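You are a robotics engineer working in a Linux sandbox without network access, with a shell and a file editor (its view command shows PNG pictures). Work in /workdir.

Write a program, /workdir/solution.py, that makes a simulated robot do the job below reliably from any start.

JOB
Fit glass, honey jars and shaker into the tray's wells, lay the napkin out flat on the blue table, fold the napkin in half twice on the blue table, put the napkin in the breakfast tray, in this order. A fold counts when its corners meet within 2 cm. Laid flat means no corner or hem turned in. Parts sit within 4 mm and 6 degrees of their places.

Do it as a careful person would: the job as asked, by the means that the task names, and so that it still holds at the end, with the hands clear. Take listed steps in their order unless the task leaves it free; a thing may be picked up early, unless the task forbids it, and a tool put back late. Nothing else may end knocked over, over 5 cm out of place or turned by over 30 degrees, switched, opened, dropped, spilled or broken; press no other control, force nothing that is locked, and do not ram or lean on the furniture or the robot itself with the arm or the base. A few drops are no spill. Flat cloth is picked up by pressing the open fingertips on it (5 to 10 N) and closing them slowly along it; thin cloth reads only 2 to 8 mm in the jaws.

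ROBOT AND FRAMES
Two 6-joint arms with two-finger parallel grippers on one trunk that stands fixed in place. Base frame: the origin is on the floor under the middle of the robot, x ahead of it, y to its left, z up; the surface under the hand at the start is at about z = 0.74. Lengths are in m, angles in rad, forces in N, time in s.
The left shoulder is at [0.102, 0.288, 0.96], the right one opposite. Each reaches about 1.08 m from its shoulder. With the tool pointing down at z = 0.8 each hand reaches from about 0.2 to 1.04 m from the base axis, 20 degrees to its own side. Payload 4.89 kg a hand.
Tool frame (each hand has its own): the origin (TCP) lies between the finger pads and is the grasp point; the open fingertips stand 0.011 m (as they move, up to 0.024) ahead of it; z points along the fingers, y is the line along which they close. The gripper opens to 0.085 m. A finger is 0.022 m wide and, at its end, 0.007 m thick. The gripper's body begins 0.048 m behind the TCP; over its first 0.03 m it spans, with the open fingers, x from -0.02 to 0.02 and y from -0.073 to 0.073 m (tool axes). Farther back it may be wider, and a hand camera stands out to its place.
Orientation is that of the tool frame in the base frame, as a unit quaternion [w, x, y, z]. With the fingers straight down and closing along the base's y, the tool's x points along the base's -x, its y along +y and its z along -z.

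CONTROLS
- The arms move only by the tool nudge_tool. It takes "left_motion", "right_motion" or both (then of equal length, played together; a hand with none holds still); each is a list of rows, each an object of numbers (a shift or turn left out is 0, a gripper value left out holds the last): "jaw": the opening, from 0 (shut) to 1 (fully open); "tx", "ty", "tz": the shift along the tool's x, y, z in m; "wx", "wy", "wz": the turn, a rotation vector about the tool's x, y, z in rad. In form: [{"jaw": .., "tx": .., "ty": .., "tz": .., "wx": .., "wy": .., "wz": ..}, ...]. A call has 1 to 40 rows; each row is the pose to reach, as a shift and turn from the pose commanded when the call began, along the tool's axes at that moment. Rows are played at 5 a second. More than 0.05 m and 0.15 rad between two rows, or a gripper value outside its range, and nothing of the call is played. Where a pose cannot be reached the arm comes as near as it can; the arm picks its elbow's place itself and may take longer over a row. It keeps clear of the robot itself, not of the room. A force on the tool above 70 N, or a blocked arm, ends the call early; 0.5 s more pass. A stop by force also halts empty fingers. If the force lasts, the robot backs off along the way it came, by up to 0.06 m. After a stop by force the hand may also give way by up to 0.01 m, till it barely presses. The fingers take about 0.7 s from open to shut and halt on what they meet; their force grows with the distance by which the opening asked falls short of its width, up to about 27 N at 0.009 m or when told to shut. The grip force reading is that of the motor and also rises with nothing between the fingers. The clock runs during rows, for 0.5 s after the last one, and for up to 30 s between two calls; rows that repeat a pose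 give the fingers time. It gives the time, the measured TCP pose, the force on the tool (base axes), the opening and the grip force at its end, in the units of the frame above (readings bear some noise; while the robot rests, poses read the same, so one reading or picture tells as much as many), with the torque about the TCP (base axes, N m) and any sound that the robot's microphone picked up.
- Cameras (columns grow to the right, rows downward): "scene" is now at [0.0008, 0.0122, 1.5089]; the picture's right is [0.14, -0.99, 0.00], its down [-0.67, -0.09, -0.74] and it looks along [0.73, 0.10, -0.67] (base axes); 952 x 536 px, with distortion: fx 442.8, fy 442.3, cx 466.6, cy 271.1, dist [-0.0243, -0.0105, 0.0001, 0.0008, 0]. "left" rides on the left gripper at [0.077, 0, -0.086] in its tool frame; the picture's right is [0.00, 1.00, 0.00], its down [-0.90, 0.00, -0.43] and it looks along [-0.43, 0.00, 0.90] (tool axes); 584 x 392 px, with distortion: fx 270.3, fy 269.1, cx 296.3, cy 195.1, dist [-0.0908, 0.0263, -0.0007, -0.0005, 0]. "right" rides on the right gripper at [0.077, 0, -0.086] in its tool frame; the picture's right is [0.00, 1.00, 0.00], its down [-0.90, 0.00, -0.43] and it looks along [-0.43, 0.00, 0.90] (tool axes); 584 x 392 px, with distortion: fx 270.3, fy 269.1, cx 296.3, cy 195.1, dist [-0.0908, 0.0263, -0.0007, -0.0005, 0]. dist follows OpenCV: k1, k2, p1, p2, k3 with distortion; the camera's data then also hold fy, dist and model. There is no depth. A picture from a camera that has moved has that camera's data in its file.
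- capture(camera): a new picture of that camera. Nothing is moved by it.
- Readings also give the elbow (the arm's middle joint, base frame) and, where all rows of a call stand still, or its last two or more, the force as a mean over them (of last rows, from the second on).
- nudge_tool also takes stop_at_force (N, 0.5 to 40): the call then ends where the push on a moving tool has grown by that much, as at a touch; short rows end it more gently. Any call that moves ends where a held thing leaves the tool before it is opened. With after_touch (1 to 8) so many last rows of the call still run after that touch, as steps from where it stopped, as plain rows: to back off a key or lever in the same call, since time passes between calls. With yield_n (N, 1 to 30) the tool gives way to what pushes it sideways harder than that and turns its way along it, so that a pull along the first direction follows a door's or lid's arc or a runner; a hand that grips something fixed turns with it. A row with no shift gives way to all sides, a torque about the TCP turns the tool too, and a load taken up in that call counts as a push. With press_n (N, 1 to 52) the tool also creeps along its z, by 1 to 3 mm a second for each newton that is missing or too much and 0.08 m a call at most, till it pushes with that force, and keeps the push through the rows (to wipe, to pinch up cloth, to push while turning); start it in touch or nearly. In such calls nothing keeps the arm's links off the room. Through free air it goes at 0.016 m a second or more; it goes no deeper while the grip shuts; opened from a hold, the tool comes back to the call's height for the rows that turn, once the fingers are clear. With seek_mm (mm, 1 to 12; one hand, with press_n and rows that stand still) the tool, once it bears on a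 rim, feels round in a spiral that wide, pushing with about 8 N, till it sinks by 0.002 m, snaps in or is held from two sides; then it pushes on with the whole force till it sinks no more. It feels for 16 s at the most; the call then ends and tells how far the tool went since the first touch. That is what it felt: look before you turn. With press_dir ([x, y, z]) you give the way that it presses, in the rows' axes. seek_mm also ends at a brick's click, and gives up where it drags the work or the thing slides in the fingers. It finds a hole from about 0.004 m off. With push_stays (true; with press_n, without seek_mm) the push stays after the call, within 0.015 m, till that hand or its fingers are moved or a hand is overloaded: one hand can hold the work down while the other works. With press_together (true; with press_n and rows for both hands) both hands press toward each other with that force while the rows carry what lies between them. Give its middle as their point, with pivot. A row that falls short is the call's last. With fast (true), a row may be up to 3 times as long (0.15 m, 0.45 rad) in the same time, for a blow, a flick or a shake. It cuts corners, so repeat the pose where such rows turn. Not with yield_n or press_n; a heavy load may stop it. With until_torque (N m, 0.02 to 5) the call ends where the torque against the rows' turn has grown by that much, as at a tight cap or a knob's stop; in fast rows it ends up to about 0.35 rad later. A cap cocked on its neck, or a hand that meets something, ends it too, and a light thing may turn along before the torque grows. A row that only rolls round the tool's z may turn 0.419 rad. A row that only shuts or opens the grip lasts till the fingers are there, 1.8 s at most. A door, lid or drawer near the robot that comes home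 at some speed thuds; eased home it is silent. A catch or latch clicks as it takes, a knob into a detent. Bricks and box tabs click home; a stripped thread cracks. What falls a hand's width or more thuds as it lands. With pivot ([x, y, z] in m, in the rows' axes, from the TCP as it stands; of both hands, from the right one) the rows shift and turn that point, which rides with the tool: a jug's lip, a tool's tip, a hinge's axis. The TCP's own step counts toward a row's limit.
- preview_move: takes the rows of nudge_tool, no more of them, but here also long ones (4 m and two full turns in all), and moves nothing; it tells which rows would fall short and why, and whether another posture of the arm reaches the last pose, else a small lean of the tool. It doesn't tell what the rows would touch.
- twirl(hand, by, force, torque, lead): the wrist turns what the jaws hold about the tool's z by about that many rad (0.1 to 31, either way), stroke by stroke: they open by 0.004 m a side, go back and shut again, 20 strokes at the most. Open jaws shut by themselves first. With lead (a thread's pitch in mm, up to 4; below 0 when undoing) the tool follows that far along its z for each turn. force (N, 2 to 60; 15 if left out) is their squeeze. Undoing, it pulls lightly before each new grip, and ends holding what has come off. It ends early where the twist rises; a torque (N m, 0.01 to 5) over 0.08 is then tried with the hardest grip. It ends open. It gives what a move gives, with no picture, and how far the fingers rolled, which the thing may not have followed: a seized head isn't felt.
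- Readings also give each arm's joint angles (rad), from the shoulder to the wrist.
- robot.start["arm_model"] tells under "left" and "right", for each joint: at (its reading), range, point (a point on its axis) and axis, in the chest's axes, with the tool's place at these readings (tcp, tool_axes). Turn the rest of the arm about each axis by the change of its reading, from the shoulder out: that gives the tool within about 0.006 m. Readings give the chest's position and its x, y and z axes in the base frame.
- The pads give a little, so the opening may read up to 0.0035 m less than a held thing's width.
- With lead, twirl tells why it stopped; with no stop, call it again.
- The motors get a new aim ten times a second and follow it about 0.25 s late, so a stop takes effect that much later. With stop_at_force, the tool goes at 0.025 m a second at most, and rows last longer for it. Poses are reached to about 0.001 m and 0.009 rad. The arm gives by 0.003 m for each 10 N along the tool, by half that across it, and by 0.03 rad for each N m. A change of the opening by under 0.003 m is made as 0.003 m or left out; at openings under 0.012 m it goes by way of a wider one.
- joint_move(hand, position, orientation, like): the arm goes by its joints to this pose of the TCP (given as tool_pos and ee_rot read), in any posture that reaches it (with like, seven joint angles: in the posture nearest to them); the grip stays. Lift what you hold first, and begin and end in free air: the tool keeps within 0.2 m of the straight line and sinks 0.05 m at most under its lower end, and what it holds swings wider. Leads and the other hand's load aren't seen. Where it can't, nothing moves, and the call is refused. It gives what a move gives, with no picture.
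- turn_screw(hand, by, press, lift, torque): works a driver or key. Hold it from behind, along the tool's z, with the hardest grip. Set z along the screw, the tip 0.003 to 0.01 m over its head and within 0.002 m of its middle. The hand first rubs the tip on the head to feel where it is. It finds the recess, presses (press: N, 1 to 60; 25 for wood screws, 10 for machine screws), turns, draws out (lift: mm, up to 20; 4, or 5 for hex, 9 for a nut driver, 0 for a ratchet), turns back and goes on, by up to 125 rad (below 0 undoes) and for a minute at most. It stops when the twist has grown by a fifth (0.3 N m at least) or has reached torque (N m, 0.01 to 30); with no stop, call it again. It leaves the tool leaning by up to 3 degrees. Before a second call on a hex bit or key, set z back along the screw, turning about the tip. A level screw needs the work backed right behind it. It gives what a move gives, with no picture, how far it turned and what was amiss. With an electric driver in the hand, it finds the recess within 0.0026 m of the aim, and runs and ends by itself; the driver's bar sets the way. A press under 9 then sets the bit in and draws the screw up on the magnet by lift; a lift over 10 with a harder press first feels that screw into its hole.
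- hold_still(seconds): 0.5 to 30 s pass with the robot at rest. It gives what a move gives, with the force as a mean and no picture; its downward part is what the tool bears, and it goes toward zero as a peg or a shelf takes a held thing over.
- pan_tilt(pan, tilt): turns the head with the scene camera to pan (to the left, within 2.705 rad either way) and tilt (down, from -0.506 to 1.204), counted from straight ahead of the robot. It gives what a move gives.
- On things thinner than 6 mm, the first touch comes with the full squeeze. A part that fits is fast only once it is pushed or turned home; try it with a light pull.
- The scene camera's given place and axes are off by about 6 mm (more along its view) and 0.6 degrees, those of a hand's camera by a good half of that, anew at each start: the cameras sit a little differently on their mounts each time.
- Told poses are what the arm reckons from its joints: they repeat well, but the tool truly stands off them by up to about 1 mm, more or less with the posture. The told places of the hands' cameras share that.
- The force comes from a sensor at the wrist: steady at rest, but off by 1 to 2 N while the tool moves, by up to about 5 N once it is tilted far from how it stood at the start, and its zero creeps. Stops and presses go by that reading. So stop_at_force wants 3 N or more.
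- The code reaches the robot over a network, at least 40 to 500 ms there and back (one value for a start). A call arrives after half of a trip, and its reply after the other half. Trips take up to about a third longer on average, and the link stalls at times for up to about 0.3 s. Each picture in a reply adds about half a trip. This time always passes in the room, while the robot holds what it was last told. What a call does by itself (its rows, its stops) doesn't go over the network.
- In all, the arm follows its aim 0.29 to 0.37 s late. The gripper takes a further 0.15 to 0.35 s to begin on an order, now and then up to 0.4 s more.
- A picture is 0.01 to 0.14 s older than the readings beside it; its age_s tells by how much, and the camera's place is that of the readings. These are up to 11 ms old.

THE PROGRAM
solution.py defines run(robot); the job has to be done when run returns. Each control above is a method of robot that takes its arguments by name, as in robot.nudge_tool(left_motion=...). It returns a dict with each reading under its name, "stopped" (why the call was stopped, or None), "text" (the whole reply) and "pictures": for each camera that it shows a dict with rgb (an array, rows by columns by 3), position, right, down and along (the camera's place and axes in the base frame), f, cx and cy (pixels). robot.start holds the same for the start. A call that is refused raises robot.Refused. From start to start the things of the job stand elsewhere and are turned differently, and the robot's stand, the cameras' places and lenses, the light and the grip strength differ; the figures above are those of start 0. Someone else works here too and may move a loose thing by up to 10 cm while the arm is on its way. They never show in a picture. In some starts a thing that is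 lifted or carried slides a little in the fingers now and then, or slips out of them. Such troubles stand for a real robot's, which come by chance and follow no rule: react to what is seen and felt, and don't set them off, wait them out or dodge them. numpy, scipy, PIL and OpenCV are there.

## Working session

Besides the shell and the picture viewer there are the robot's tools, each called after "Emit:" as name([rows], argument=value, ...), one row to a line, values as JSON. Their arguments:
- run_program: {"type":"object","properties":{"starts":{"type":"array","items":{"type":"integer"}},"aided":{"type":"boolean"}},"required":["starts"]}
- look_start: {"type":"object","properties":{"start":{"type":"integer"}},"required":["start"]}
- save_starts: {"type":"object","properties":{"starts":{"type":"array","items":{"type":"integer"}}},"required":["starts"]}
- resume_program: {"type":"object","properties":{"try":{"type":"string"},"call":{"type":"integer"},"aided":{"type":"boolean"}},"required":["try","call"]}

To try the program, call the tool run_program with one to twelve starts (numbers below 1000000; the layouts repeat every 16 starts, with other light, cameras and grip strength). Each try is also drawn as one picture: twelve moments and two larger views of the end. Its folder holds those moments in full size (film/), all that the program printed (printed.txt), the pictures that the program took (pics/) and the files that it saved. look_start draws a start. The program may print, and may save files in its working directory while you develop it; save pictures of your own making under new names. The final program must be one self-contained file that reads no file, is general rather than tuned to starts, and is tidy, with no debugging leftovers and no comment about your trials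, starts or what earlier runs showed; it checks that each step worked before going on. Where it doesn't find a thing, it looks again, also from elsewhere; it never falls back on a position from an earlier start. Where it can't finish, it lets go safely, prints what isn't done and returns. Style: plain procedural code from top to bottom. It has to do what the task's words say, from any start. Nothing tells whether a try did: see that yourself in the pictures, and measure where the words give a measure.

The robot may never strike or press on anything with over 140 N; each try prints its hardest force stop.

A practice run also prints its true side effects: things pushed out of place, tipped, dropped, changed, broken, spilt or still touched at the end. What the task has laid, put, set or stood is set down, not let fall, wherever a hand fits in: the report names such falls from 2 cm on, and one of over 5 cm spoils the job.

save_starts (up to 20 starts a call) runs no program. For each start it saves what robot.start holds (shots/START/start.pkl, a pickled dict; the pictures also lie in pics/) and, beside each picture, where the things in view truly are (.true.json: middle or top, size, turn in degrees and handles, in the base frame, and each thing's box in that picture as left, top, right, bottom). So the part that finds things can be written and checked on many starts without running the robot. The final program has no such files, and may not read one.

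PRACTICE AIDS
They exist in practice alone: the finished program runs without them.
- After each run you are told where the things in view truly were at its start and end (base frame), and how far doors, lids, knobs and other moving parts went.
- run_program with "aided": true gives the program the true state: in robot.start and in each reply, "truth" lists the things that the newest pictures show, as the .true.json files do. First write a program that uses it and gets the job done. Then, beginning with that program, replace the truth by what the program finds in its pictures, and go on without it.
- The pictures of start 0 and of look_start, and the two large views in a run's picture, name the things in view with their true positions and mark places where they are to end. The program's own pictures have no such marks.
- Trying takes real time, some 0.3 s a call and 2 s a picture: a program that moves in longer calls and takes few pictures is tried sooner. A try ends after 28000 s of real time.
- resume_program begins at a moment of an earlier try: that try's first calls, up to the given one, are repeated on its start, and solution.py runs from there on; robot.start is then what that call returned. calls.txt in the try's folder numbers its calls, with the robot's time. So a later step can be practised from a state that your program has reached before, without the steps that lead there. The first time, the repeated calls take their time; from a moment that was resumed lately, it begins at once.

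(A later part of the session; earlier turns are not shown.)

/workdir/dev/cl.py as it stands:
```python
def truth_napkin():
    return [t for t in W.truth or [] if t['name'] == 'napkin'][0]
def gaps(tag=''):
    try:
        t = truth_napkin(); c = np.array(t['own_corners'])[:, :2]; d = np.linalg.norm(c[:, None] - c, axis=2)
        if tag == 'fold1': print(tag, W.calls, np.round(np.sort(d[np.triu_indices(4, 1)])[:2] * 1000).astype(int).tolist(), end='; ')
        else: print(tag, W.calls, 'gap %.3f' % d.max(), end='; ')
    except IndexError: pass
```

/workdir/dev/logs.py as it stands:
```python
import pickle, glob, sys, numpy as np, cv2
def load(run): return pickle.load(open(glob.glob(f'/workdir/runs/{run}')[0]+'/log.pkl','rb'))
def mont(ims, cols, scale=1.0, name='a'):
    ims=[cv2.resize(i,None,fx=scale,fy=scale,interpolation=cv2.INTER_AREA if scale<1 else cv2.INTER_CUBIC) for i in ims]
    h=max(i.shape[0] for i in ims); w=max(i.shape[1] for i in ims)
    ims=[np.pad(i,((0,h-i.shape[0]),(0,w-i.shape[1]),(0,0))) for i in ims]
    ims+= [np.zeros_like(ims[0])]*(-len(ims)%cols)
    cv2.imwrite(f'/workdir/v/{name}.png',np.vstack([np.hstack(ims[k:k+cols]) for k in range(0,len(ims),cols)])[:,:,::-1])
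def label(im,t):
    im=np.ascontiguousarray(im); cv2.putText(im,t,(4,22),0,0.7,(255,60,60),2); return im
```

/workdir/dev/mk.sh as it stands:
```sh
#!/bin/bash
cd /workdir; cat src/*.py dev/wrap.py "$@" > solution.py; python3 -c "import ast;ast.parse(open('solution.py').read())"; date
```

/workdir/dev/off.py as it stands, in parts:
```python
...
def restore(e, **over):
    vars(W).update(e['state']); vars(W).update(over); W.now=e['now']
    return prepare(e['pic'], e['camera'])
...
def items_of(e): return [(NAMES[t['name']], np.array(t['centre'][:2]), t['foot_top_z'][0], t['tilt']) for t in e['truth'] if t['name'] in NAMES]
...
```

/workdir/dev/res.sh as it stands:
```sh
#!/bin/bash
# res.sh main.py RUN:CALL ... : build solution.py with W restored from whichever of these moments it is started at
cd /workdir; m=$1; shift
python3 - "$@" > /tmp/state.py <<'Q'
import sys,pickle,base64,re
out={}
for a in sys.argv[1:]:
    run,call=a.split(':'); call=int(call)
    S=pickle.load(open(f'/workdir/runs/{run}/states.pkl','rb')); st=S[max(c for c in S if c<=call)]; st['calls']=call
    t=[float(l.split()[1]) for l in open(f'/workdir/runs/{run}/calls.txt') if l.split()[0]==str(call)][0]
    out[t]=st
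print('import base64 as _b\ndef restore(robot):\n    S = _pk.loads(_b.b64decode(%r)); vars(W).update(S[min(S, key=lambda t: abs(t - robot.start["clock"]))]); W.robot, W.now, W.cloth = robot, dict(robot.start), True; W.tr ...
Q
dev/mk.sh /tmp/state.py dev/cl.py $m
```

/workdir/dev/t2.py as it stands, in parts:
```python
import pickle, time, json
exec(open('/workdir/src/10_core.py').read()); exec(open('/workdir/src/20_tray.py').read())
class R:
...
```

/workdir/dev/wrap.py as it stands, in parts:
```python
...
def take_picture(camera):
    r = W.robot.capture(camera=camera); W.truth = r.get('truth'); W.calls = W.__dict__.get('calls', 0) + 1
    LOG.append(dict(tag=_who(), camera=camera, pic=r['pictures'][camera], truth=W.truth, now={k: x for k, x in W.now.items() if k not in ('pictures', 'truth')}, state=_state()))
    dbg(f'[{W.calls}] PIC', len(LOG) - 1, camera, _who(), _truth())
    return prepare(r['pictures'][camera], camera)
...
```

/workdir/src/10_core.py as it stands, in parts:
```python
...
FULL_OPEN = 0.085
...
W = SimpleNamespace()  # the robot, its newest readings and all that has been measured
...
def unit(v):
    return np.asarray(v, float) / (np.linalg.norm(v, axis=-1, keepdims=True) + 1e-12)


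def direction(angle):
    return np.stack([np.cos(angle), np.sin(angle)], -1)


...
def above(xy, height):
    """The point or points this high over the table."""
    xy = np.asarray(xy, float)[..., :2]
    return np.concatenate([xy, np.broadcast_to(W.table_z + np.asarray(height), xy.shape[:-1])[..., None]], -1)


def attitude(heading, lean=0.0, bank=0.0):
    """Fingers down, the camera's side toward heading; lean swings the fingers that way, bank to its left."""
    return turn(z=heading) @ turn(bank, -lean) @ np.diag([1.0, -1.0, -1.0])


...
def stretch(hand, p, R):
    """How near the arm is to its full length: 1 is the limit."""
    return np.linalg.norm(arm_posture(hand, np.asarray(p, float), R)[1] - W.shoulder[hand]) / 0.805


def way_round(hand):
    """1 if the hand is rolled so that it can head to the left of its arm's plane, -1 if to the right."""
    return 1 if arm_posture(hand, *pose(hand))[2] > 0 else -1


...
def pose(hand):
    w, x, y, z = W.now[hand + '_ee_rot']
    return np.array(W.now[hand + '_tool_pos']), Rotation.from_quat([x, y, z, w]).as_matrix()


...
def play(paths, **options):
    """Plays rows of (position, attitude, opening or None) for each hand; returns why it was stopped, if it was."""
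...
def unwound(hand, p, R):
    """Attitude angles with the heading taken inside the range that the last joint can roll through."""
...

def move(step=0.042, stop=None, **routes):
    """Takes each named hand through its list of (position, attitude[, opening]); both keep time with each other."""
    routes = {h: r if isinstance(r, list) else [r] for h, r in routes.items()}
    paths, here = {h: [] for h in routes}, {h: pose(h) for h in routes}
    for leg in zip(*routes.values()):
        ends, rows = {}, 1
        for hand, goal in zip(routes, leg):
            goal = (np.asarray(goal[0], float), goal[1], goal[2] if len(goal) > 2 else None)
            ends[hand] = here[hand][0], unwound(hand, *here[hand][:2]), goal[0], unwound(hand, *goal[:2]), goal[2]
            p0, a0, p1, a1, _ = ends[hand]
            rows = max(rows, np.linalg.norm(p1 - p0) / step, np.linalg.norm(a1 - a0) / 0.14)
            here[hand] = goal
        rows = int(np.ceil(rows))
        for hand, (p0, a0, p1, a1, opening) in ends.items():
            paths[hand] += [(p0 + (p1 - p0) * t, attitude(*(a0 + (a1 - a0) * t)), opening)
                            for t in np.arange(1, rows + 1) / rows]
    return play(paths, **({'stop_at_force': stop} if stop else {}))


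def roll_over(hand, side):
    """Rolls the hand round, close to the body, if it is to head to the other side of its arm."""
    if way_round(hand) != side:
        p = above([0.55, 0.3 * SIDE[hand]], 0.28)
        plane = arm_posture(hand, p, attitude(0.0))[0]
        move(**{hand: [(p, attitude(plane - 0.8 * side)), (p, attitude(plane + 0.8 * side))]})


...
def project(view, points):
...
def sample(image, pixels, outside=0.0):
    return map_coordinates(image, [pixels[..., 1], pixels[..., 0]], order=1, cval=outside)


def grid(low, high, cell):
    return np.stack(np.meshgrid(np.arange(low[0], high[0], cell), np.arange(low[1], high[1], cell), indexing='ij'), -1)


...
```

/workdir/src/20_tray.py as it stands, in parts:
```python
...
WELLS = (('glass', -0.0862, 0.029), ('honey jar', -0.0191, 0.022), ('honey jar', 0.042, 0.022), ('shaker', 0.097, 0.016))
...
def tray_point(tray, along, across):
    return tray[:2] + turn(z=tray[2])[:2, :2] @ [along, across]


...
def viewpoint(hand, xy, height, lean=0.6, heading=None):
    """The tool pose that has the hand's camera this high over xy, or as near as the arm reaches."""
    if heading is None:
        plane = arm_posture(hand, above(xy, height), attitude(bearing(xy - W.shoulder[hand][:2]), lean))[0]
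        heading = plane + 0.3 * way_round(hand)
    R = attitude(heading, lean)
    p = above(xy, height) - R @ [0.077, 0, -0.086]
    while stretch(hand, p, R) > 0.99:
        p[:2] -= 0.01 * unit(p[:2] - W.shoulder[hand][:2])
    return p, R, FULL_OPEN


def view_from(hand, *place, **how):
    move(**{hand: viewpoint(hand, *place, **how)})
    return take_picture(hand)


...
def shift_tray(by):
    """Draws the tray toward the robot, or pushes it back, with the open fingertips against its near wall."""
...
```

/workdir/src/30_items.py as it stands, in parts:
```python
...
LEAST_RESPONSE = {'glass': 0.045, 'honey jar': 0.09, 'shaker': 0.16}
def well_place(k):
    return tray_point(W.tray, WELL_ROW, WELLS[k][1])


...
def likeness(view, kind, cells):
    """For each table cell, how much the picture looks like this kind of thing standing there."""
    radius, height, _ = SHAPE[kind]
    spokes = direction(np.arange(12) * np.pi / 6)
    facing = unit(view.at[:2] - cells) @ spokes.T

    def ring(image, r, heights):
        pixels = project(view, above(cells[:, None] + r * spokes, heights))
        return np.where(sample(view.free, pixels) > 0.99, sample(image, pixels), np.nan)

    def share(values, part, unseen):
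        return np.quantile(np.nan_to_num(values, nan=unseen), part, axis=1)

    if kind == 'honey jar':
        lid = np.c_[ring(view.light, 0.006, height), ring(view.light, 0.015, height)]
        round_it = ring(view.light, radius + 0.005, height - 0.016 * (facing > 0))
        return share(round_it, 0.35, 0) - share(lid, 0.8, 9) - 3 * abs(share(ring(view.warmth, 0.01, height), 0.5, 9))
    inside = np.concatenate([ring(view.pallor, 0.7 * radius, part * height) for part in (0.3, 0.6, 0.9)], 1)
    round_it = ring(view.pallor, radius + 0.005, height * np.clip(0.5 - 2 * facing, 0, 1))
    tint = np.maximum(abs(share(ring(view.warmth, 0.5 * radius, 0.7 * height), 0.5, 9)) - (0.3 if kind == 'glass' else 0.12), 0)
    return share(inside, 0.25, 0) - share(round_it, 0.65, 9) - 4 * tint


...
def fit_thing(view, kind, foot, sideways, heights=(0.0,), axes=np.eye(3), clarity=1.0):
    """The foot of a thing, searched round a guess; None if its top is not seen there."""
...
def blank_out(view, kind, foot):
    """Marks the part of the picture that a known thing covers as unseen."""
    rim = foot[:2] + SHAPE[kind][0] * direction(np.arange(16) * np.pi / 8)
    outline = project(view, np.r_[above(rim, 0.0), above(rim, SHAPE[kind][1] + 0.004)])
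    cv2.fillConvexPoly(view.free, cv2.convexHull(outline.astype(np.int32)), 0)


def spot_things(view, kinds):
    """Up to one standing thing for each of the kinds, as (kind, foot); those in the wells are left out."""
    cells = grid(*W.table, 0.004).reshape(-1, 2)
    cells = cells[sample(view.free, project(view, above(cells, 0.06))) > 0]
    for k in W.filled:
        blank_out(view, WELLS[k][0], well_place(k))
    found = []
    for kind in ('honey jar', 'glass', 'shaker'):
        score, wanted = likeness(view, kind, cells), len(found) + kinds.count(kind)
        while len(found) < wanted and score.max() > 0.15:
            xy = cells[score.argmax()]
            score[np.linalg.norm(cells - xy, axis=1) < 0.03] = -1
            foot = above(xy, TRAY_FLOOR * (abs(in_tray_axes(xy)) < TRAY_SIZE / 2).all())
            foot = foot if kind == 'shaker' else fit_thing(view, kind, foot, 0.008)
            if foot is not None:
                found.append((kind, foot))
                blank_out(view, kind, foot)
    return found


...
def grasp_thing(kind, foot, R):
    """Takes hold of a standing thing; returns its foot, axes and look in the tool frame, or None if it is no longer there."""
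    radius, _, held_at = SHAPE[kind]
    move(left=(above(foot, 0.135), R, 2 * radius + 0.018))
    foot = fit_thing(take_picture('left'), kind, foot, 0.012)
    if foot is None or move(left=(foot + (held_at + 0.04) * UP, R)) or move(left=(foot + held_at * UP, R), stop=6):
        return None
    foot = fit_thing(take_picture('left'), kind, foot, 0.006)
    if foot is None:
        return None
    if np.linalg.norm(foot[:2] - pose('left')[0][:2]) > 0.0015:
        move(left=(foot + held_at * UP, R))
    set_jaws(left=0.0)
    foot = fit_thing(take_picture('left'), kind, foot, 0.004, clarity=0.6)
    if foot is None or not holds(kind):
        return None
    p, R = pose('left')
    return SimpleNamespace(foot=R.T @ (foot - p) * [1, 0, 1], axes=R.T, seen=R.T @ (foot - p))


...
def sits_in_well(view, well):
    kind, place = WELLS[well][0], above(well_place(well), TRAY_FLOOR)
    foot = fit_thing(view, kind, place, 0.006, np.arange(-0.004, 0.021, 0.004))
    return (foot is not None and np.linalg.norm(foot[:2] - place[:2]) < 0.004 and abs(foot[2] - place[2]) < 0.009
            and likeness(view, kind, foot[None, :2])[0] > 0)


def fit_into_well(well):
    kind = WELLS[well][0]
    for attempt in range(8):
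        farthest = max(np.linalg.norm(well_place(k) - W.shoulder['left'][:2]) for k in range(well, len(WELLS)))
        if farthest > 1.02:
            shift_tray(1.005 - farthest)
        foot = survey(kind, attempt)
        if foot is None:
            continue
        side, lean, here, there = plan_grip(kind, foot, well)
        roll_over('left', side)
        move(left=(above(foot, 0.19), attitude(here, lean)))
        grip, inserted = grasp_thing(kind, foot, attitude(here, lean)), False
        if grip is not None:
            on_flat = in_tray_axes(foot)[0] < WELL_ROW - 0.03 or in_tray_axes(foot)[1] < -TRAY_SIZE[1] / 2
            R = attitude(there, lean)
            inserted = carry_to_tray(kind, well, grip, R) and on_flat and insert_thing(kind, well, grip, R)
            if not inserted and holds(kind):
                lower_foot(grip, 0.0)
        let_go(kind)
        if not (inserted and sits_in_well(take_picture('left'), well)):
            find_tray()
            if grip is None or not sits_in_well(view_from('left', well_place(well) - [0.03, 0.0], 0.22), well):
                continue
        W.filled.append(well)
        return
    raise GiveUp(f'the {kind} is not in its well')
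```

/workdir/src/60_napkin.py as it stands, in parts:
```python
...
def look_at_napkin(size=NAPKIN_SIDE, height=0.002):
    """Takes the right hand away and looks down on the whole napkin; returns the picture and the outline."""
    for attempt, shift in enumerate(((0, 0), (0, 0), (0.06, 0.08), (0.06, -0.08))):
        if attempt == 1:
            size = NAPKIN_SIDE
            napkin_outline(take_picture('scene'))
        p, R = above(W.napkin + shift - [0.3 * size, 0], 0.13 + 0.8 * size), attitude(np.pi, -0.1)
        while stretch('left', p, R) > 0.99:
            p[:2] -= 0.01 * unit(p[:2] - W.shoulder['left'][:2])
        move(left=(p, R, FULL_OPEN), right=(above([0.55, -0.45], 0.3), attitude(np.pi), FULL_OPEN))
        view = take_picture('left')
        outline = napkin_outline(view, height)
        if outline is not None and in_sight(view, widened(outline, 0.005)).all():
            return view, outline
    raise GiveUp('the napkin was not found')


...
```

View /workdir/runs/041_start16/film.png

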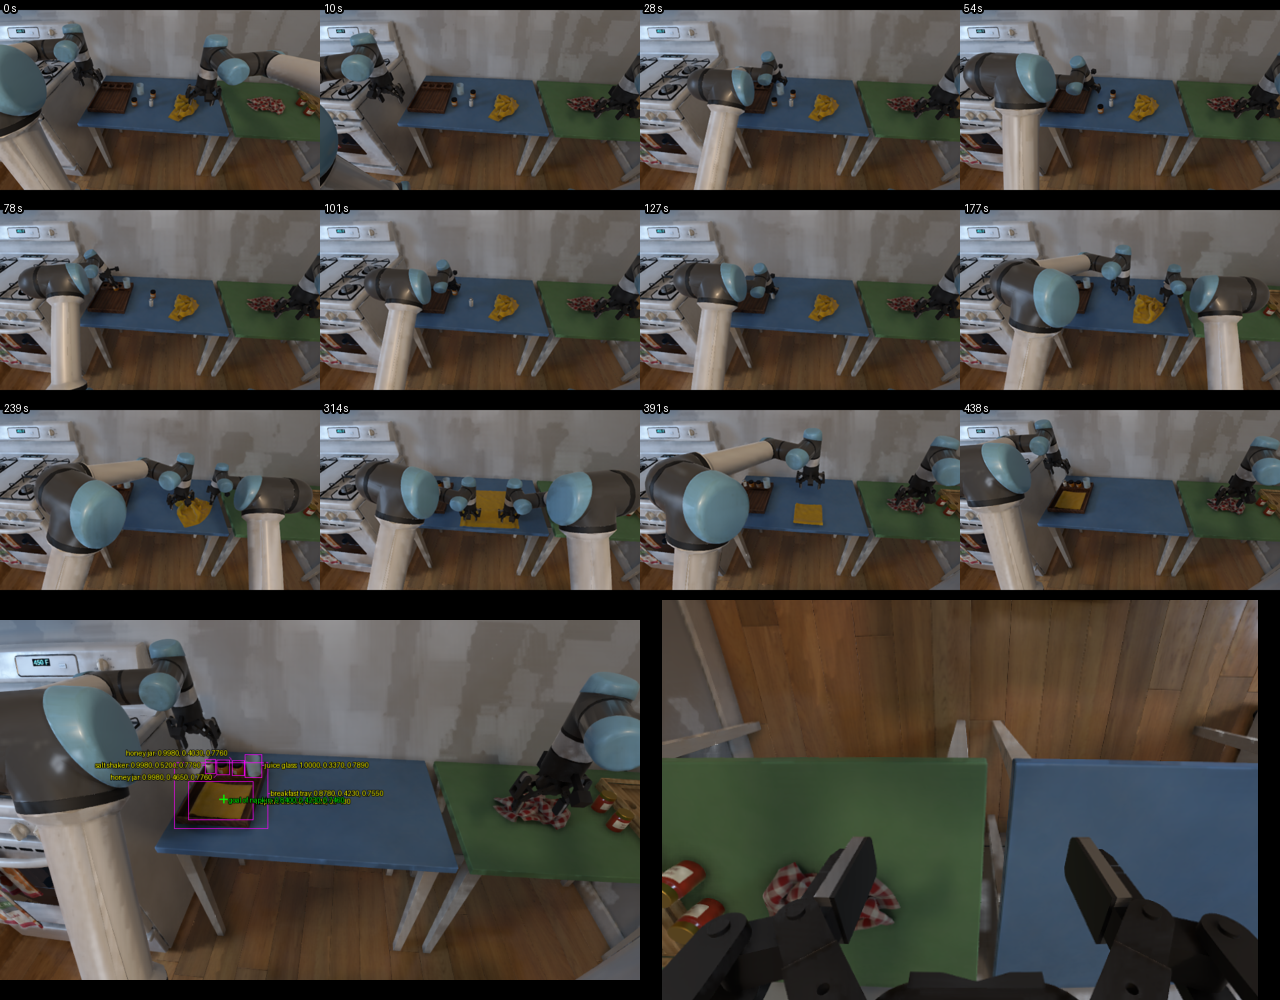

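```bash
cd /workdir; f(){ sed -n "/^\[$2\]/,/^\[$3\]/p" runs/$1/dev.txt | sed -E 's/, /,/g; s/0\././g; s/nudge //; s/<fit_into_well//; s/break \[[^]]*\] z [.0-9]*;//' | cut -c1-175; echo; }; f 041_start20 82 110; f 041_start16 40 50
```

```text
[82] 10 survey t 125.9  l [.6911,.1642,.9582] w .0851 
[83] PIC 34 left survey<do_the_job  juice [.964,.347] z .746; honey [.961,.412] z .746; honey [.959,.475] z .746; salt  [.913,.113] z .74; napkin open .25 top .797 corners [[.
[84] 6 fit_into_well t 129.1  l [.8959,.1168,.9298] w .0851 
[85] 2 grasp_thing t 131.1  l [.8972,.1173,.8742] w .0481 
[86] PIC 35 left grasp_thing<do_the_job  juice [.964,.347] z .746; honey [.961,.412] z .746; honey [.959,.475] z .746; salt  [.913,.113] z .74; napkin open .25 top .797 corner
[87] 1 set_jaws t 133.1  l [.8972,.1173,.8743] w .0531 
[88] 1 let_go t 134.2  l [.8983,.1175,.8804] w .0531 
[89] PIC 36 scene find_tray<do_the_job  juice [.964,.347] z .746; honey [.961,.412] z .746; honey [.959,.475] z .746; salt  [.913,.113] z .74; napkin open .25 top .797 corners
[90] 8 find_tray t 138.2  l [.8188,.3899,.9645] w .0851 
[91] PIC 37 left find_tray<do_the_job  juice [.964,.347] z .746; honey [.961,.412] z .746; honey [.959,.475] z .746; salt  [.913,.113] z .74; napkin open .25 top .797 corners 
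[92] 8 survey t 142.2  l [.7903,.0868,.9568] w .0851 
[93] PIC 38 left survey<do_the_job  juice [.964,.347] z .746; honey [.961,.412] z .746; honey [.959,.475] z .746; salt  [.913,.113] z .74; napkin open .25 top .797 corners [[.
[94] 6 fit_into_well t 146.3  l [.7527,.3243,.9293] w .0851 
[95] 2 grasp_thing t 147.7  l [.7531,.3242,.8748] w .0483 
[96] PIC 39 left grasp_thing<do_the_job  juice [.964,.347] z .746; honey [.961,.412] z .746; honey [.959,.475] z .746; salt  [.913,.113] z .74; napkin open .25 top .797 corner
[97] 1 set_jaws t 149.4  l [.7534,.3242,.8746] w .0531 
[98] 1 let_go t 15.6  l [.7533,.3244,.8802] w .0531 
[99] PIC 40 scene find_tray<do_the_job  juice [.964,.347] z .746; honey [.961,.412] z .746; honey [.959,.475] z .746; salt  [.913,.113] z .74; napkin open .25 top .797 corners
[100] 4 find_tray t 153.0  l [.7569,.4177,.9658] w .0851 
[101] PIC 41 left find_tray<do_the_job  juice [.964,.347] z .746; honey [.961,.412] z .746; honey [.959,.475] z .746; salt  [.913,.113] z .74; napkin open .25 top .797 corners
[102] 7 survey t 155.9  l [.6014,.1837,.9556] w .0851 
[103] PIC 42 left survey<do_the_job  juice [.964,.347] z .746; honey [.961,.412] z .746; honey [.959,.475] z .746; salt  [.913,.113] z .74; napkin open .25 top .797 corners [[
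[104] 8 fit_into_well t 159.8  l [.8975,.1177,.9302] w .0851 
[105] 2 grasp_thing t 161.8  l [.8962,.1167,.8752] w .0481 
[106] PIC 43 left grasp_thing<do_the_job  juice [.964,.347] z .746; honey [.961,.412] z .746; honey [.959,.475] z .746; salt  [.913,.113] z .74; napkin open .25 top .797 corne
[107] 1 set_jaws t 164.1  l [.8962,.1165,.8754] w .0531 
[108] 1 let_go t 165.2  l [.8962,.1167,.8794] w .0531 
[109] PIC 44 scene find_tray<do_the_job  juice [.964,.347] z .746; honey [.961,.412] z .746; honey [.959,.475] z .746; salt  [.913,.113] z .74; napkin open .25 top .797 corner
[110] 8 find_tray t 168.3  l [.8194,.3906,.9656] w .0851 

[40] PIC 19 left survey<do_the_job  juice [1.0,.337] z .746; honey [.807,.239] z .74; honey [.906,.116] z .74; salt  [.81,.12] z .74; napkin open .25 top .797 corners [[.855,-
[41] 3 fit_into_well t 5.1  l [.8053,.2379,.9296] w .0851 
[42] 2 grasp_thing t 51.7  l [.8057,.2382,.8749] w .0602 
[43] PIC 20 left grasp_thing<do_the_job  juice [1.0,.337] z .746; honey [.741,.183] z .74; honey [.906,.116] z .74; salt  [.81,.12] z .74; napkin open .25 top .797 corners [[.
[44] 1 set_jaws t 53.1  l [.8057,.2382,.8749] w .0653 
[45] 1 let_go t 53.9  l [.8055,.238,.8789] w .0653 
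[46] PIC 21 scene find_tray<do_the_job  juice [1.0,.337] z .746; honey [.741,.183] z .74; honey [.906,.116] z .74; salt  [.81,.12] z .74; napkin open .25 top .797 corners [[.8
[47] 5 find_tray t 56.6  l [.8051,.4253,.9653] w .0851 
[48] PIC 22 left find_tray<do_the_job  juice [1.0,.337] z .746; honey [.741,.183] z .74; honey [.906,.116] z .74; salt  [.81,.12] z .74; napkin open .25 top .797 corners [[.85
[49] 8 survey t 59.5  l [.8071,.0911,.9555] w .0851 
[50] PIC 23 left survey<do_the_job  juice [1.0,.337] z .746; honey [.741,.183] z .74; honey [.906,.116] z .74; salt  [.81,.12] z .74; napkin open .25 top .797 corners [[.855,-
```

```bash
cd /workdir; cat > dev/t9.py <<'E'
exec(open('/workdir/dev/off.py').read())
import pickle
for d in sorted(glob.glob('/workdir/runs/03[678]*')+glob.glob('/workdir/runs/041*')):
    L=pickle.load(open(d+'/log.pkl','rb')); out=[]
    for i,e in enumerate(L):
        if e['tag'].startswith('grasp_thing') and len(e['state']['filled'])==3:
            it=[t for t in items_of(e) if t[0]=='shaker']
            if not it: continue
            v=restore(e)
            if np.linalg.norm(pose('left')[0][:2]-it[0][1])>0.04: continue
            f=fit_thing(v,'shaker',np.r_[it[0][1],W.table_z+it[0][2]-0.74]+[0.002,0.001,0],0.012,clarity=0)
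            out.append('%d:%.2f/%.1f'%(i,W.response,1000*np.linalg.norm(f[:2]-it[0][1])))
    print(d[-11:],*out)
L=pickle.load(open('/workdir/runs/041_start20/log.pkl','rb'))
from PIL import Image
ims=[L[i]['pic']['rgb'] for i in (35,38,39,43)]
Image.fromarray(np.vstack([np.hstack(ims[:2]),np.hstack(ims[2:])])).save('/workdir/v/a.png')
E
python3 dev/t9.py
```

```text
036_start10 36:0.39/1.4 37:0.81/2.0 38:0.72/2.1
036_start11 36:0.26/2.2 37:0.62/3.0 38:0.51/3.1
/036_start2 39:0.32/1.0 40:0.92/0.9 41:0.79/1.3
/036_start3 36:0.28/0.3 37:0.55/0.5 38:0.46/0.7
/037_start1 48:0.31/2.2 49:0.67/2.8 50:0.56/2.6
037_start12 36:0.28/2.0 37:0.52/2.2 38:0.47/2.2
037_start14 36:0.31/2.1 37:0.56/2.7 38:0.60/2.7
037_start18 36:0.31/1.7 37:0.66/1.9 38:0.62/1.6
/037_start4 41:0.40/2.0 42:0.83/2.5 43:0.83/2.5
/037_start5 43:0.30/1.6 44:0.57/2.1 45:0.56/2.4
038_start18 36:0.32/1.8 37:0.80/1.9 38:0.78/1.8
/038_start2
/038_start6 36:0.38/1.1 37:0.65/2.3 38:0.56/2.2
/038_start7 36:0.48/1.1 37:0.64/1.3 38:0.63/1.3
/038_start8 51:0.52/0.9 52:0.70/1.4 53:0.78/1.5
/038_start9 45:0.45/0.6 49:0.40/0.2 50:0.63/0.3 51:0.63/0.6
041_start16 41:0.27/1.4 42:0.61/2.2 43:0.69/2.9
041_start17 39:0.39/1.7 40:0.77/1.6 41:0.81/1.5
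041_start19 36:0.28/1.5 37:0.47/1.9 38:0.47/1.5
041_start20 35:0.40/2.1 43:0.42/1.8 47:0.36/1.8 48:0.64/2.5 49:0.70/2.5
041_start21 36:0.44/1.7 37:0.71/2.5 38:0.74/2.2
041_start22 36:0.31/1.7 37:0.68/2.7 38:0.64/2.8
041_start23 36:0.27/2.4 37:0.53/2.9 38:0.55/2.8
041_start24 35:0.48/1.0 36:0.74/0.7 37:0.80/1.1
```

View /workdir/v/a.png

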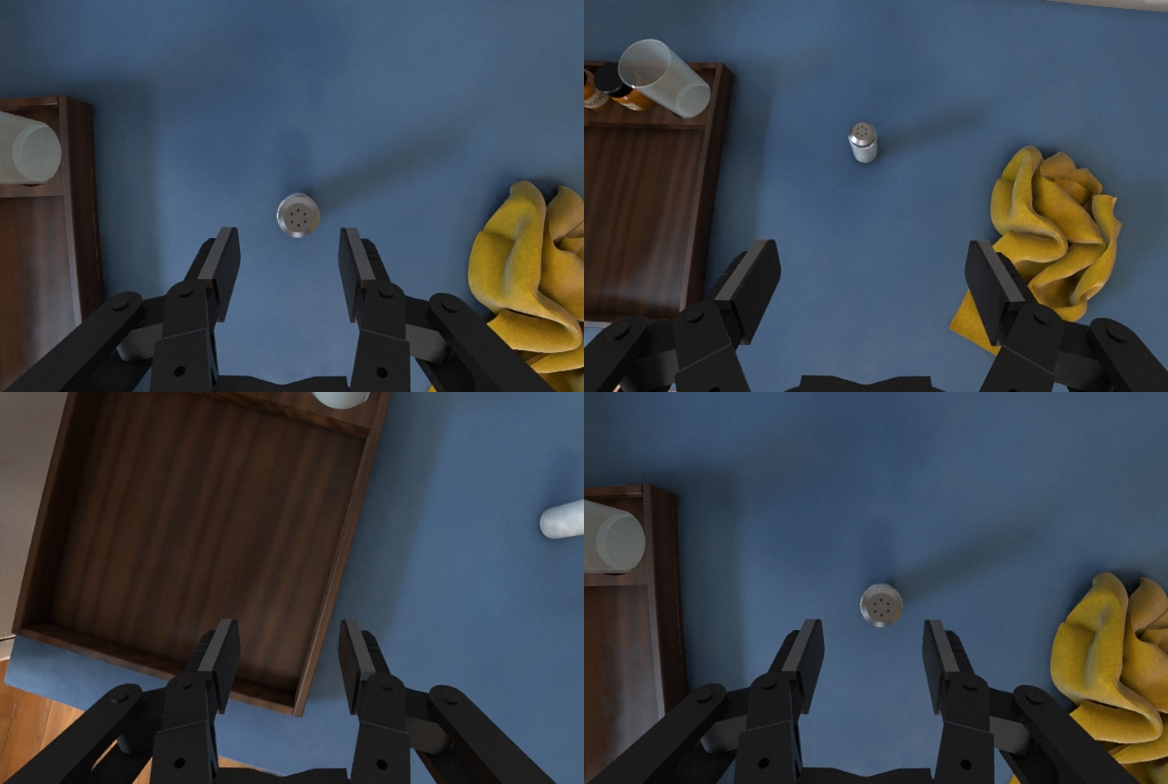

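```bash
cd /workdir; cat > dev/t10.py <<'E'
exec(open('/workdir/dev/off.py').read())
import pickle,os
if not os.path.exists('/tmp/surveys.pkl'):
    S=[]
    for d in sorted(glob.glob('/workdir/runs/03[5678]*')+glob.glob('/workdir/runs/04[1-9]*')):
        try: L=pickle.load(open(d+'/log.pkl','rb'))
        except Exception: continue
        S+=[(d.split('/')[-1],i,e) for i,e in enumerate(L) if e['tag'].startswith('survey') and e['truth']]
    pickle.dump(S,open('/tmp/surveys.pkl','wb'))
S=pickle.load(open('/tmp/surveys.pkl','rb')); errs=[]; t0=time.time()
for d,i,e in S:
    v=restore(e); kinds=[WELLS[k][0] for k in range(4) if k not in W.filled]
    found=spot_things(v,kinds); its=items_of(e)
    for kind,foot in found:
        err=min([foot[:2]-t[1] for t in its if t[0]==kind] or [np.array([1.,1.])],key=np.linalg.norm)
        if kind=='shaker': errs.append(err)
        if np.linalg.norm(err)>0.008: print(d,i,kind,np.round(foot[:2],3),np.round(err*1000))
    if len(found)<len(kinds): print(d,i,'missing',sorted(kinds),[f[0] for f in found])
errs=np.array(errs); n=np.linalg.norm(errs,axis=1); print(len(S),len(errs),np.median(errs,0),np.percentile(n,[50,80,95]), (time.time()-t0)/len(S))
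E
python3 dev/t10.py
```

```text
035_start1 17 missing ['glass', 'honey jar', 'honey jar', 'shaker'] ['honey jar', 'shaker']
035_start1 25 shaker [0.789 0.174] [-8.  1.]
035_start1 31 missing ['honey jar', 'honey jar', 'shaker'] ['honey jar', 'shaker']
035_start1 53 missing ['honey jar', 'shaker'] ['shaker']
035_start1 54 missing ['honey jar', 'shaker'] ['shaker']
035_start1 67 shaker [0.821 0.274] [-2. 15.]
035_start14 25 missing ['honey jar', 'honey jar', 'shaker'] ['honey jar', 'shaker']
035_start15 11 shaker [0.821 0.115] [-8.  4.]
035_start15 18 shaker [0.821 0.115] [-8.  4.]
035_start15 25 shaker [0.821 0.115] [-8.  4.]
035_start15 35 shaker [0.821 0.115] [-8.  4.]
036_start11 11 shaker [0.853 0.07 ] [-8.  3.]
036_start11 19 shaker [0.853 0.07 ] [-8.  3.]
036_start11 27 shaker [0.853 0.07 ] [-8.  3.]
036_start11 35 shaker [0.853 0.07 ] [-8.  3.]
037_start1 35 missing ['honey jar', 'shaker'] ['shaker']
037_start1 36 missing ['honey jar', 'shaker'] ['shaker']
037_start1 47 shaker [0.789 0.174] [-8.  1.]
037_start4 11 shaker [0.897 0.117] [-16.   4.]
037_start4 18 shaker [0.897 0.117] [-16.   4.]
037_start4 23 missing ['honey jar', 'honey jar', 'shaker'] ['shaker']
037_start4 24 shaker [0.885 0.121] [-28.   8.]
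037_start4 32 shaker [0.901 0.113] [-12.   0.]
037_start4 40 shaker [0.905 0.109] [-8. -4.]
037_start5 11 shaker [0.902 0.126] [-14.   7.]
037_start5 19 shaker [0.902 0.126] [-14.   7.]
037_start5 27 shaker [0.902 0.126] [-14.   7.]
037_start5 42 shaker [0.902 0.126] [-14.   7.]
038_start6 27 shaker [0.77 0.12] [-8.  1.]
038_start6 35 shaker [0.77 0.12] [-8.  1.]
038_start8 18 missing ['glass', 'honey jar', 'honey jar', 'shaker'] ['honey jar', 'glass', 'shaker']
038_start8 19 shaker [0.784 0.167] [-10.   4.]
038_start8 19 missing ['glass', 'honey jar', 'honey jar', 'shaker'] ['honey jar', 'shaker']
038_start8 26 shaker [0.784 0.167] [-10.   4.]
038_start8 26 missing ['glass', 'honey jar', 'honey jar', 'shaker'] ['honey jar', 'shaker']
038_start8 27 shaker [0.788 0.179] [-6. 16.]
038_start9 11 shaker [0.871 0.063] [-11.   7.]
038_start9 19 shaker [0.867 0.063] [-15.   7.]
038_start9 28 missing ['honey jar', 'honey jar', 'shaker'] ['honey jar', 'shaker']
038_start9 29 honey jar [0.871 0.388] [-6. -6.]
038_start9 29 shaker [0.855 0.067] [-27.  11.]
038_start9 29 missing ['honey jar', 'honey jar', 'shaker'] ['honey jar', 'shaker']
038_start9 36 shaker [0.871 0.063] [-11.   7.]
038_start9 44 shaker [0.867 0.063] [-15.   7.]
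041_start16 23 missing ['honey jar', 'honey jar', 'shaker'] ['honey jar', 'shaker']
041_start16 24 shaker [0.792 0.125] [-18.   5.]
041_start16 32 shaker [0.8   0.121] [-10.   1.]
041_start16 40 shaker [0.8   0.121] [-10.   1.]
041_start20 11 shaker [0.901 0.117] [-12.   4.]
041_start20 18 shaker [0.901 0.117] [-12.   4.]
041_start20 26 shaker [0.901 0.117] [-12.   4.]
041_start20 34 shaker [0.897 0.117] [-16.   4.]
041_start20 38 shaker [0.753 0.325] [-160.  212.]
041_start20 42 shaker [0.897 0.117] [-16.   4.]
041_start20 46 shaker [0.901 0.121] [-12.   8.]
041_start21 19 shaker [0.905 0.121] [-11.   2.]
041_start23 27 shaker [0.766 0.129] [-7.  9.]
142 142 [-0.004  0.001] [0.005      0.00982875 0.01649242] 0.45951700546372104
```

```bash
cd /workdir; cat > dev/t9.py <<'E'
exec(open('/workdir/dev/off.py').read())
import pickle,os
S=pickle.load(open('/tmp/surveys.pkl','rb'))
src=open('/workdir/src/30_items.py').read()
for parts,r in (('(0.3, 0.6, 0.9)',0.7),('(0.15, 0.4, 0.65)',0.7),('(0.1, 0.35, 0.6)',0.7),('(0.1, 0.3, 0.5)',0.8)):
    exec(src.replace("for part in (0.3, 0.6, 0.9)","for part in ((0.3, 0.6, 0.9) if kind=='glass' else %s)"%parts).replace('0.7 * radius, part','%s * radius, part'%r))
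    out=[]
    for d,i,e in S[::2]+[s for s in S if s[0]=='041_start20' and s[1]==38]:
        v=restore(e); its=items_of(e); tr=[t for t in its if t[0]=='shaker']
        if not tr: continue
        for t in its:
            if t[0]!='shaker': blank_out(v,t[0],np.r_[t[1],0])
        cells = grid(*W.table, 0.004).reshape(-1, 2); cells = cells[sample(v.free, project(v, above(cells, 0.06))) > 0]
        sc=likeness(v,'shaker',cells); near=np.linalg.norm(cells-tr[0][1],axis=1)<0.04
        xy=cells[near][sc[near].argmax()]
        f=fit_thing(v,'shaker',above(xy,0),0.016,clarity=0)
        out.append((np.linalg.norm(xy-tr[0][1]),sc[near].max(),sc[~near].max(),np.linalg.norm(f[:2]-tr[0][1]),W.response))
    o=np.array(out); print(parts,'err',np.percentile(o[:,0],[50,90,100]).round(3),'true',np.percentile(o[:,1],[0,5,50]).round(2),'false',np.percentile(o[:,2],[50,95,100]).round(2),'wrong',(o[:,2]>o[:,1]).sum(),'fit',np.percentile(o[:,3],[50,90,100]).round(3),np.percentile(o[:,4],[0,5,50]).round(2))
E
python3 dev/t9.py
```

```text
(0.3, 0.6, 0.9) err [0.005 0.015 0.029] true [0.22 0.26 0.49] false [-0.01  0.32  0.69] wrong 1 fit [0.001 0.002 0.026] [0.03 0.1  0.16]
(0.15, 0.4, 0.65) err [0.004 0.007 0.028] true [-0.09  0.29  0.53] false [0.02 0.3  0.72] wrong 2 fit [0.001 0.002 0.026] [0.07 0.11 0.16]
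(0.1, 0.35, 0.6) err [0.004 0.007 0.029] true [-0.1   0.28  0.53] false [0.02 0.31 0.72] wrong 2 fit [0.001 0.002 0.026] [0.07 0.11 0.16]
(0.1, 0.3, 0.5) err [0.002 0.006 0.038] true [-0.13  0.28  0.53] false [0.02 0.3  0.72] wrong 2 fit [0.001 0.002 0.026] [0.07 0.11 0.16]
```

```bash
cd /workdir; python3 - <<'E'
f='src/30_items.py'; s=open(f).read()
s=s.replace("""    inside = np.concatenate([ring(view.pallor, 0.7 * radius, part * height) for part in (0.3, 0.6, 0.9)], 1)
""","""    pale_top = height if kind == 'glass' else 0.8 * height
    inside = np.concatenate([ring(view.pallor, 0.7 * radius, part * pale_top) for part in (0.3, 0.6, 0.9)], 1)
""")
s=s.replace("""            foot = foot if kind == 'shaker' else fit_thing(view, kind, foot, 0.008)
""","""            foot = fit_thing(view, kind, foot, 0.018, clarity=0.5) if kind == 'shaker' else fit_thing(view, kind, foot, 0.008)
""")
s=s.replace("    foot = fit_thing(take_picture('left'), kind, foot, 0.012)\n","    foot = fit_thing(take_picture('left'), kind, foot, 0.018)\n")
open(f,'w').write(s)
E
python3 dev/t10.py
```

```text
035_start1 17 missing ['glass', 'honey jar', 'honey jar', 'shaker'] ['honey jar', 'shaker']
035_start1 31 missing ['honey jar', 'honey jar', 'shaker'] ['honey jar', 'shaker']
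035_start1 53 missing ['honey jar', 'shaker'] ['shaker']
035_start1 54 missing ['honey jar', 'shaker'] ['shaker']
035_start14 25 missing ['honey jar', 'honey jar', 'shaker'] ['honey jar', 'shaker']
037_start1 35 missing ['honey jar', 'shaker'] ['shaker']
037_start1 36 missing ['honey jar', 'shaker'] ['shaker']
037_start4 23 missing ['honey jar', 'honey jar', 'shaker'] ['shaker']
037_start4 24 missing ['honey jar', 'honey jar', 'shaker'] ['honey jar', 'honey jar']
038_start8 18 missing ['glass', 'honey jar', 'honey jar', 'shaker'] ['honey jar', 'glass', 'shaker']
038_start8 19 missing ['glass', 'honey jar', 'honey jar', 'shaker'] ['honey jar', 'shaker']
038_start8 26 missing ['glass', 'honey jar', 'honey jar', 'shaker'] ['honey jar', 'shaker']
038_start9 28 missing ['honey jar', 'honey jar', 'shaker'] ['honey jar', 'shaker']
038_start9 29 honey jar [0.871 0.388] [-6. -6.]
038_start9 29 missing ['honey jar', 'honey jar', 'shaker'] ['honey jar']
041_start16 23 missing ['honey jar', 'honey jar', 'shaker'] ['honey jar', 'shaker']
142 140 [-5.28e-04  3.60e-05] [0.00131835 0.00195809 0.00253308] 0.5739112017859875
```

```bash
cd /workdir; cat > dev/t9.py <<'E'
exec(open('/workdir/dev/off.py').read())
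import pickle,os
S=pickle.load(open('/tmp/surveys.pkl','rb')); G={'glass':[], 'honey jar':[]}
for d,i,e in S:
    v=restore(e)
    for kind,xy,z,tilt in items_of(e):
        if kind=='shaker' or any(np.linalg.norm(xy-well_place(k))<0.02 for k in W.filled): continue
        cells=xy+grid((-0.006,-0.006),(0.007,0.007),0.004).reshape(-1,2); sc=likeness(v,kind,cells).max()
        fit_thing(v,kind,above(xy,z-0.74),0.004,clarity=0); G[kind].append((sc,W.response))
        rim=above(xy+0.03*direction(np.arange(12)*np.pi/6),0.07); free=(sample(v.free,project(v,rim))>0.99).mean()
        if sc<0.2 or W.response<1.2*LEAST_RESPONSE[kind]: print(d,i,kind,xy,'like %.2f resp %.3f free %.2f'%(sc,W.response,free))
for k,g in G.items(): print(k,np.percentile(g,[10,25,50],axis=0).round(2).T)
E
python3 dev/t9.py
```

```text
035_start1 17 glass [0.872 0.246] like -5.06 resp 0.109 free 0.58
035_start1 17 honey jar [0.807 0.241] like -36.00 resp 0.000 free 0.00
035_start1 31 honey jar [0.823 0.254] like -36.00 resp 0.000 free 0.00
035_start1 53 honey jar [0.868 0.461] like -36.00 resp 0.000 free 0.00
035_start1 54 honey jar [0.868 0.461] like -36.00 resp 0.027 free 0.17
035_start14 25 honey jar [0.883 0.368] like -0.87 resp 0.105 free 0.33
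037_start1 35 honey jar [0.867 0.462] like -36.00 resp 0.000 free 0.00
037_start1 36 honey jar [0.867 0.462] like -36.00 resp 0.024 free 0.08
037_start4 23 honey jar [0.688 0.258] like -36.00 resp 0.000 free 0.00
037_start4 23 honey jar [0.871 0.222] like -36.00 resp 0.040 free 0.42
038_start8 18 honey jar [0.844 0.241] like -36.00 resp 0.009 free 0.25
038_start8 19 glass [0.939 0.246] like -0.15 resp 0.023 free 0.67
038_start8 19 honey jar [0.903 0.112] like -4.94 resp 0.281 free 0.42
038_start8 26 glass [0.938 0.247] like -0.13 resp 0.027 free 0.67
038_start8 26 honey jar [0.903 0.112] like -5.05 resp 0.268 free 0.42
038_start9 28 honey jar [0.877 0.394] like -36.00 resp 0.000 free 0.00
038_start9 29 honey jar [0.925 0.145] like -9.14 resp 0.209 free 0.33
041_start16 23 honey jar [0.741 0.183] like -0.34 resp 0.132 free 0.58
041_start16 24 honey jar [0.906 0.116] like -5.67 resp 0.152 free 0.42
glass [[0.44 0.53 0.57]
 [0.16 0.19 0.23]]
honey jar [[0.36 0.81 0.97]
 [0.26 0.32 0.48]]
```

```bash
cd /workdir; grep -n "PIC.* left fit_into_well" runs/038_start2/dev.txt | cut -c1-60; cat > dev/c8.py <<'E'
def _main(robot):
    restore(robot); W.filled = [0, 1, 2]; W.cloth = False
    fit_into_well(3); print('drawn', W.tray_drawn, W.tray)
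    shift_tray(W.tray_drawn); print('drawn', W.tray_drawn, W.tray)
    view = view_from('left', tray_point(W.tray, 0.09, 0.0), 0.25); print([sits_in_well(view, k) for k in range(4)])
E
C=$(grep "PIC.* left fit_into_well" runs/038_start2/dev.txt | sed -n 3p | sed -E 's/^\[([0-9]+)\].*/\1/'); echo $C; dev/res.sh dev/c8.py 038_start2:$((C-1))
```

```text
49:[45] PIC 23 left fit_into_well break [0.985, 0.431] z 0.7
74:[67] PIC 31 left fit_into_well break [0.985, 0.431] z 0.7
99:[89] PIC 39 left fit_into_well break [0.985, 0.431] z 0.7
89
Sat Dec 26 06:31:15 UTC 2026
```

Emit:
resume_program(try="038_start2", call=88, aided=true)

```text
start 2: the program ran to its end; ended at 123 s after 7 calls; force stops 0; side effects: none; picture: runs/042_start2/film.png
truly, at the start (base frame, m): breakfast tray middle [0.929, 0.425, 0.755], turned -178.0 degrees; juice glass middle [0.927, 0.227, 0.783], turned -107.0 degrees; honey jar middle [0.836, 0.25, 0.77], turned -87.0 degrees; honey jar middle [0.882, 0.143, 0.77], turned -139.0 degrees; salt shaker middle [0.767, 0.15, 0.773], turned -91.0 degrees; napkin middle [0.823, -0.12, 0.759], its own corners [[0.855, -0.084, 0.74], [0.915, -0.179, 0.743], [0.846, -0.227, 0.741], [0.706, -0.003, 0.742]], 25% lying open; blue table top [0.89, 0.1, 0.74], turned 0.0 degrees; breakfast tray top [0.891, 0.424, 0.746], turned -178.0 degrees
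truly, at the end (base frame, m): breakfast tray middle [0.985, 0.431, 0.755], turned -178.0 degrees; juice glass middle [1.109, 0.35, 0.789], turned -102.0 degrees; honey jar middle [1.107, 0.417, 0.776], turned -86.0 degrees; honey jar middle [1.104, 0.479, 0.776], turned -121.0 degrees; salt shaker middle [0.767, 0.15, 0.773], turned -91.0 degrees; napkin middle [0.823, -0.12, 0.759], its own corners [[0.855, -0.084, 0.74], [0.915, -0.179, 0.743], [0.846, -0.227, 0.741], [0.706, -0.003, 0.742]], 25% lying open; blue table top [0.89, 0.1, 0.74], turned 0.0 degrees; breakfast tray top [0.947, 0.43, 0.746], turned -178.0 degrees
truly, parts that move: back right burner knob turns from 0 (shut) to 180 (open) degrees: 0 at the start, 0 to 0 on the way, 0 at the end
GIVEUP the shaker or its well is out of reach
```

```bash
cd /workdir; sed -E 's/, /,/g; s/0\././g; s/nudge //' runs/042_start2/dev.txt | cut -c1-250
```

```text
[89] 22 shift_tray t 116.4  l [1.0133,.459,.8916] w .085  SHORT left  row 9 (row 9: joint 3 at its end (1 is at the shoulder); short by .009 m and .14 rad)
[90] 4 rise t 117.3  l [1.0118,.4587,.9048] w .085  SHORT left  row 1 (row 1: joint 3 at its end (1 is at the shoulder); short by .024 m and .0 rad)
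[91] PIC 0 scene find_tray<shift_tray<fit_into_well break [.985,.431] z .74; juice [1.109,.35] z .746; honey [1.107,.417] z .746; honey [1.104,.479] z .746; salt  [.767,.15] z .74; napkin open .25 top .797 corners [[.855,-.084,.74],[.915,-.179,.743],
[92] 8 find_tray t 12.3  l [.9096,.4276,.9669] w .085 
[93] PIC 1 left find_tray<shift_tray<fit_into_well break [.985,.431] z .74; juice [1.109,.35] z .746; honey [1.107,.417] z .746; honey [1.104,.479] z .746; salt  [.767,.15] z .74; napkin open .25 top .797 corners [[.855,-.084,.74],[.915,-.179,.743],[
[94] 8 survey t 122.9  l [.7112,.1784,.9564] w .085 
[95] PIC 2 left survey<fit_into_well break [.985,.431] z .74; juice [1.109,.35] z .746; honey [1.107,.417] z .746; honey [1.104,.479] z .746; salt  [.767,.15] z .74; napkin open .25 top .797 corners [[.855,-.084,.74],[.915,-.179,.743],[.846,-.227,.74
GIVEUP the shaker or its well is out of reach
```

```bash
cd /workdir; python3 - <<'E'
f='src/10_core.py'; s=open(f).read()
a=s.index('def move(step'); b=s.index('def roll_over')
s=s[:a]+'''def rows_between(hand, start, goal, count):
    """Rows from one pose to another, bent toward the shoulder where the arm would be too short on the way."""
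    a0, a1, rows = unwound(hand, *start[:2]), unwound(hand, *goal[:2]), []
    limit = max(1.0, stretch(hand, *start[:2]), stretch(hand, *goal[:2])) + 1e-6
    for t in np.arange(1, count + 1) / count:
        R = attitude(*(a0 + (a1 - a0) * t))
        rows.append((within_reach(hand, start[0] + (goal[0] - start[0]) * t, R, limit), R, goal[2] if len(goal) > 2 else None))
    return rows


def move(step=0.042, stop=None, **routes):
    """Takes each named hand through its list of (position, attitude[, opening]); both keep time with each other."""
    routes = {hand: route if isinstance(route, list) else [route] for hand, route in routes.items()}
    paths, here = {hand: [] for hand in routes}, {hand: pose(hand) for hand in routes}
    for leg in zip(*routes.values()):
        goals, count = dict(zip(routes, leg)), 1
        for hand, goal in goals.items():
            swing = unwound(hand, *goal[:2]) - unwound(hand, *here[hand][:2])
            count = int(np.ceil(max(count, np.linalg.norm(goal[0] - here[hand][0]) / step, np.linalg.norm(swing) / 0.14)))
        for hand, goal in goals.items():
            places = [here[hand][0]] + [row[0] for row in rows_between(hand, here[hand], goal, count)]
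            count *= 2 if np.linalg.norm(np.diff(places, axis=0), axis=1).max() > 0.048 else 1
        for hand, goal in goals.items():
            paths[hand] += rows_between(hand, here[hand], goal, count)
        here = goals
    return play(paths, **({'stop_at_force': stop} if stop else {}))


'''+s[b:]
s=s.replace('''def way_round(hand):''','''def within_reach(hand, p, R, limit=0.99):
    """The place, drawn toward the shoulder as far as the arm needs it in this attitude."""
    p = np.array(p, float)
    while stretch(hand, p, R) > limit:
        p[:2] -= 0.003 * unit(p[:2] - W.shoulder[hand][:2])
    return p


def way_round(hand):''')
open(f,'w').write(s)
f='src/20_tray.py'; s=open(f).read()
s=s.replace('''    p = above(xy, height) - R @ [0.077, 0, -0.086]
    while stretch(hand, p, R) > 0.99:
        p[:2] -= 0.01 * unit(p[:2] - W.shoulder[hand][:2])
    return p, R, FULL_OPEN
''','''    return within_reach(hand, above(xy, height) - R @ [0.077, 0, -0.086], R), R, FULL_OPEN
''')
open(f,'w').write(s)
f='src/60_napkin.py'; s=open(f).read()
s=s.replace('''        p, R = above(W.napkin + shift - [0.3 * size, 0], 0.13 + 0.8 * size), attitude(np.pi, -0.1)
        while stretch('left', p, R) > 0.99:
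            p[:2] -= 0.01 * unit(p[:2] - W.shoulder['left'][:2])
''','''        R = attitude(np.pi, -0.1)
        p = within_reach('left', above(W.napkin + shift - [0.3 * size, 0], 0.13 + 0.8 * size), R)
''')
open(f,'w').write(s)
f='src/30_items.py'; s=open(f).read()
s=s.replace('''            shift_tray(1.005 - farthest)
''','''            shift_tray(1.005 - farthest)
            continue
''')
open(f,'w').write(s)
E
dev/res.sh dev/c8.py 038_start2:88
```

```text
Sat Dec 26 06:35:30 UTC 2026
```

Emit:
resume_program(try="038_start2", call=88, aided=true)

```text
start 2: the program ran to its end; ended at 182 s after 41 calls; force stops 0; side effects: none; picture: runs/043_start2/film.png
truly, at the start (base frame, m): breakfast tray middle [0.929, 0.425, 0.755], turned -178.0 degrees; juice glass middle [0.927, 0.227, 0.783], turned -107.0 degrees; honey jar middle [0.836, 0.25, 0.77], turned -87.0 degrees; honey jar middle [0.882, 0.143, 0.77], turned -139.0 degrees; salt shaker middle [0.767, 0.15, 0.773], turned -91.0 degrees; napkin middle [0.823, -0.12, 0.759], its own corners [[0.855, -0.084, 0.74], [0.915, -0.179, 0.743], [0.846, -0.227, 0.741], [0.706, -0.003, 0.742]], 25% lying open; blue table top [0.89, 0.1, 0.74], turned 0.0 degrees; breakfast tray top [0.891, 0.424, 0.746], turned -178.0 degrees
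truly, at the end (base frame, m): breakfast tray middle [0.985, 0.433, 0.755], turned -177.0 degrees; juice glass middle [1.109, 0.354, 0.789], turned -101.0 degrees; honey jar middle [1.107, 0.421, 0.776], turned -86.0 degrees; honey jar middle [1.103, 0.482, 0.776], turned -121.0 degrees; salt shaker middle [1.101, 0.537, 0.779], turned -62.0 degrees; napkin middle [0.823, -0.12, 0.759], its own corners [[0.855, -0.084, 0.74], [0.915, -0.179, 0.743], [0.846, -0.227, 0.741], [0.706, -0.003, 0.742]], 25% lying open; blue table top [0.89, 0.1, 0.74], turned 0.0 degrees; breakfast tray top [0.947, 0.432, 0.746], turned -177.0 degrees
drawn 0.041427454994314994 [0.94463982 0.43027786 0.05165437]
drawn 0.0009402057254371821 [0.98512707 0.43317304 0.0523279 ]
[np.False_, np.True_, np.True_, np.True_]
```

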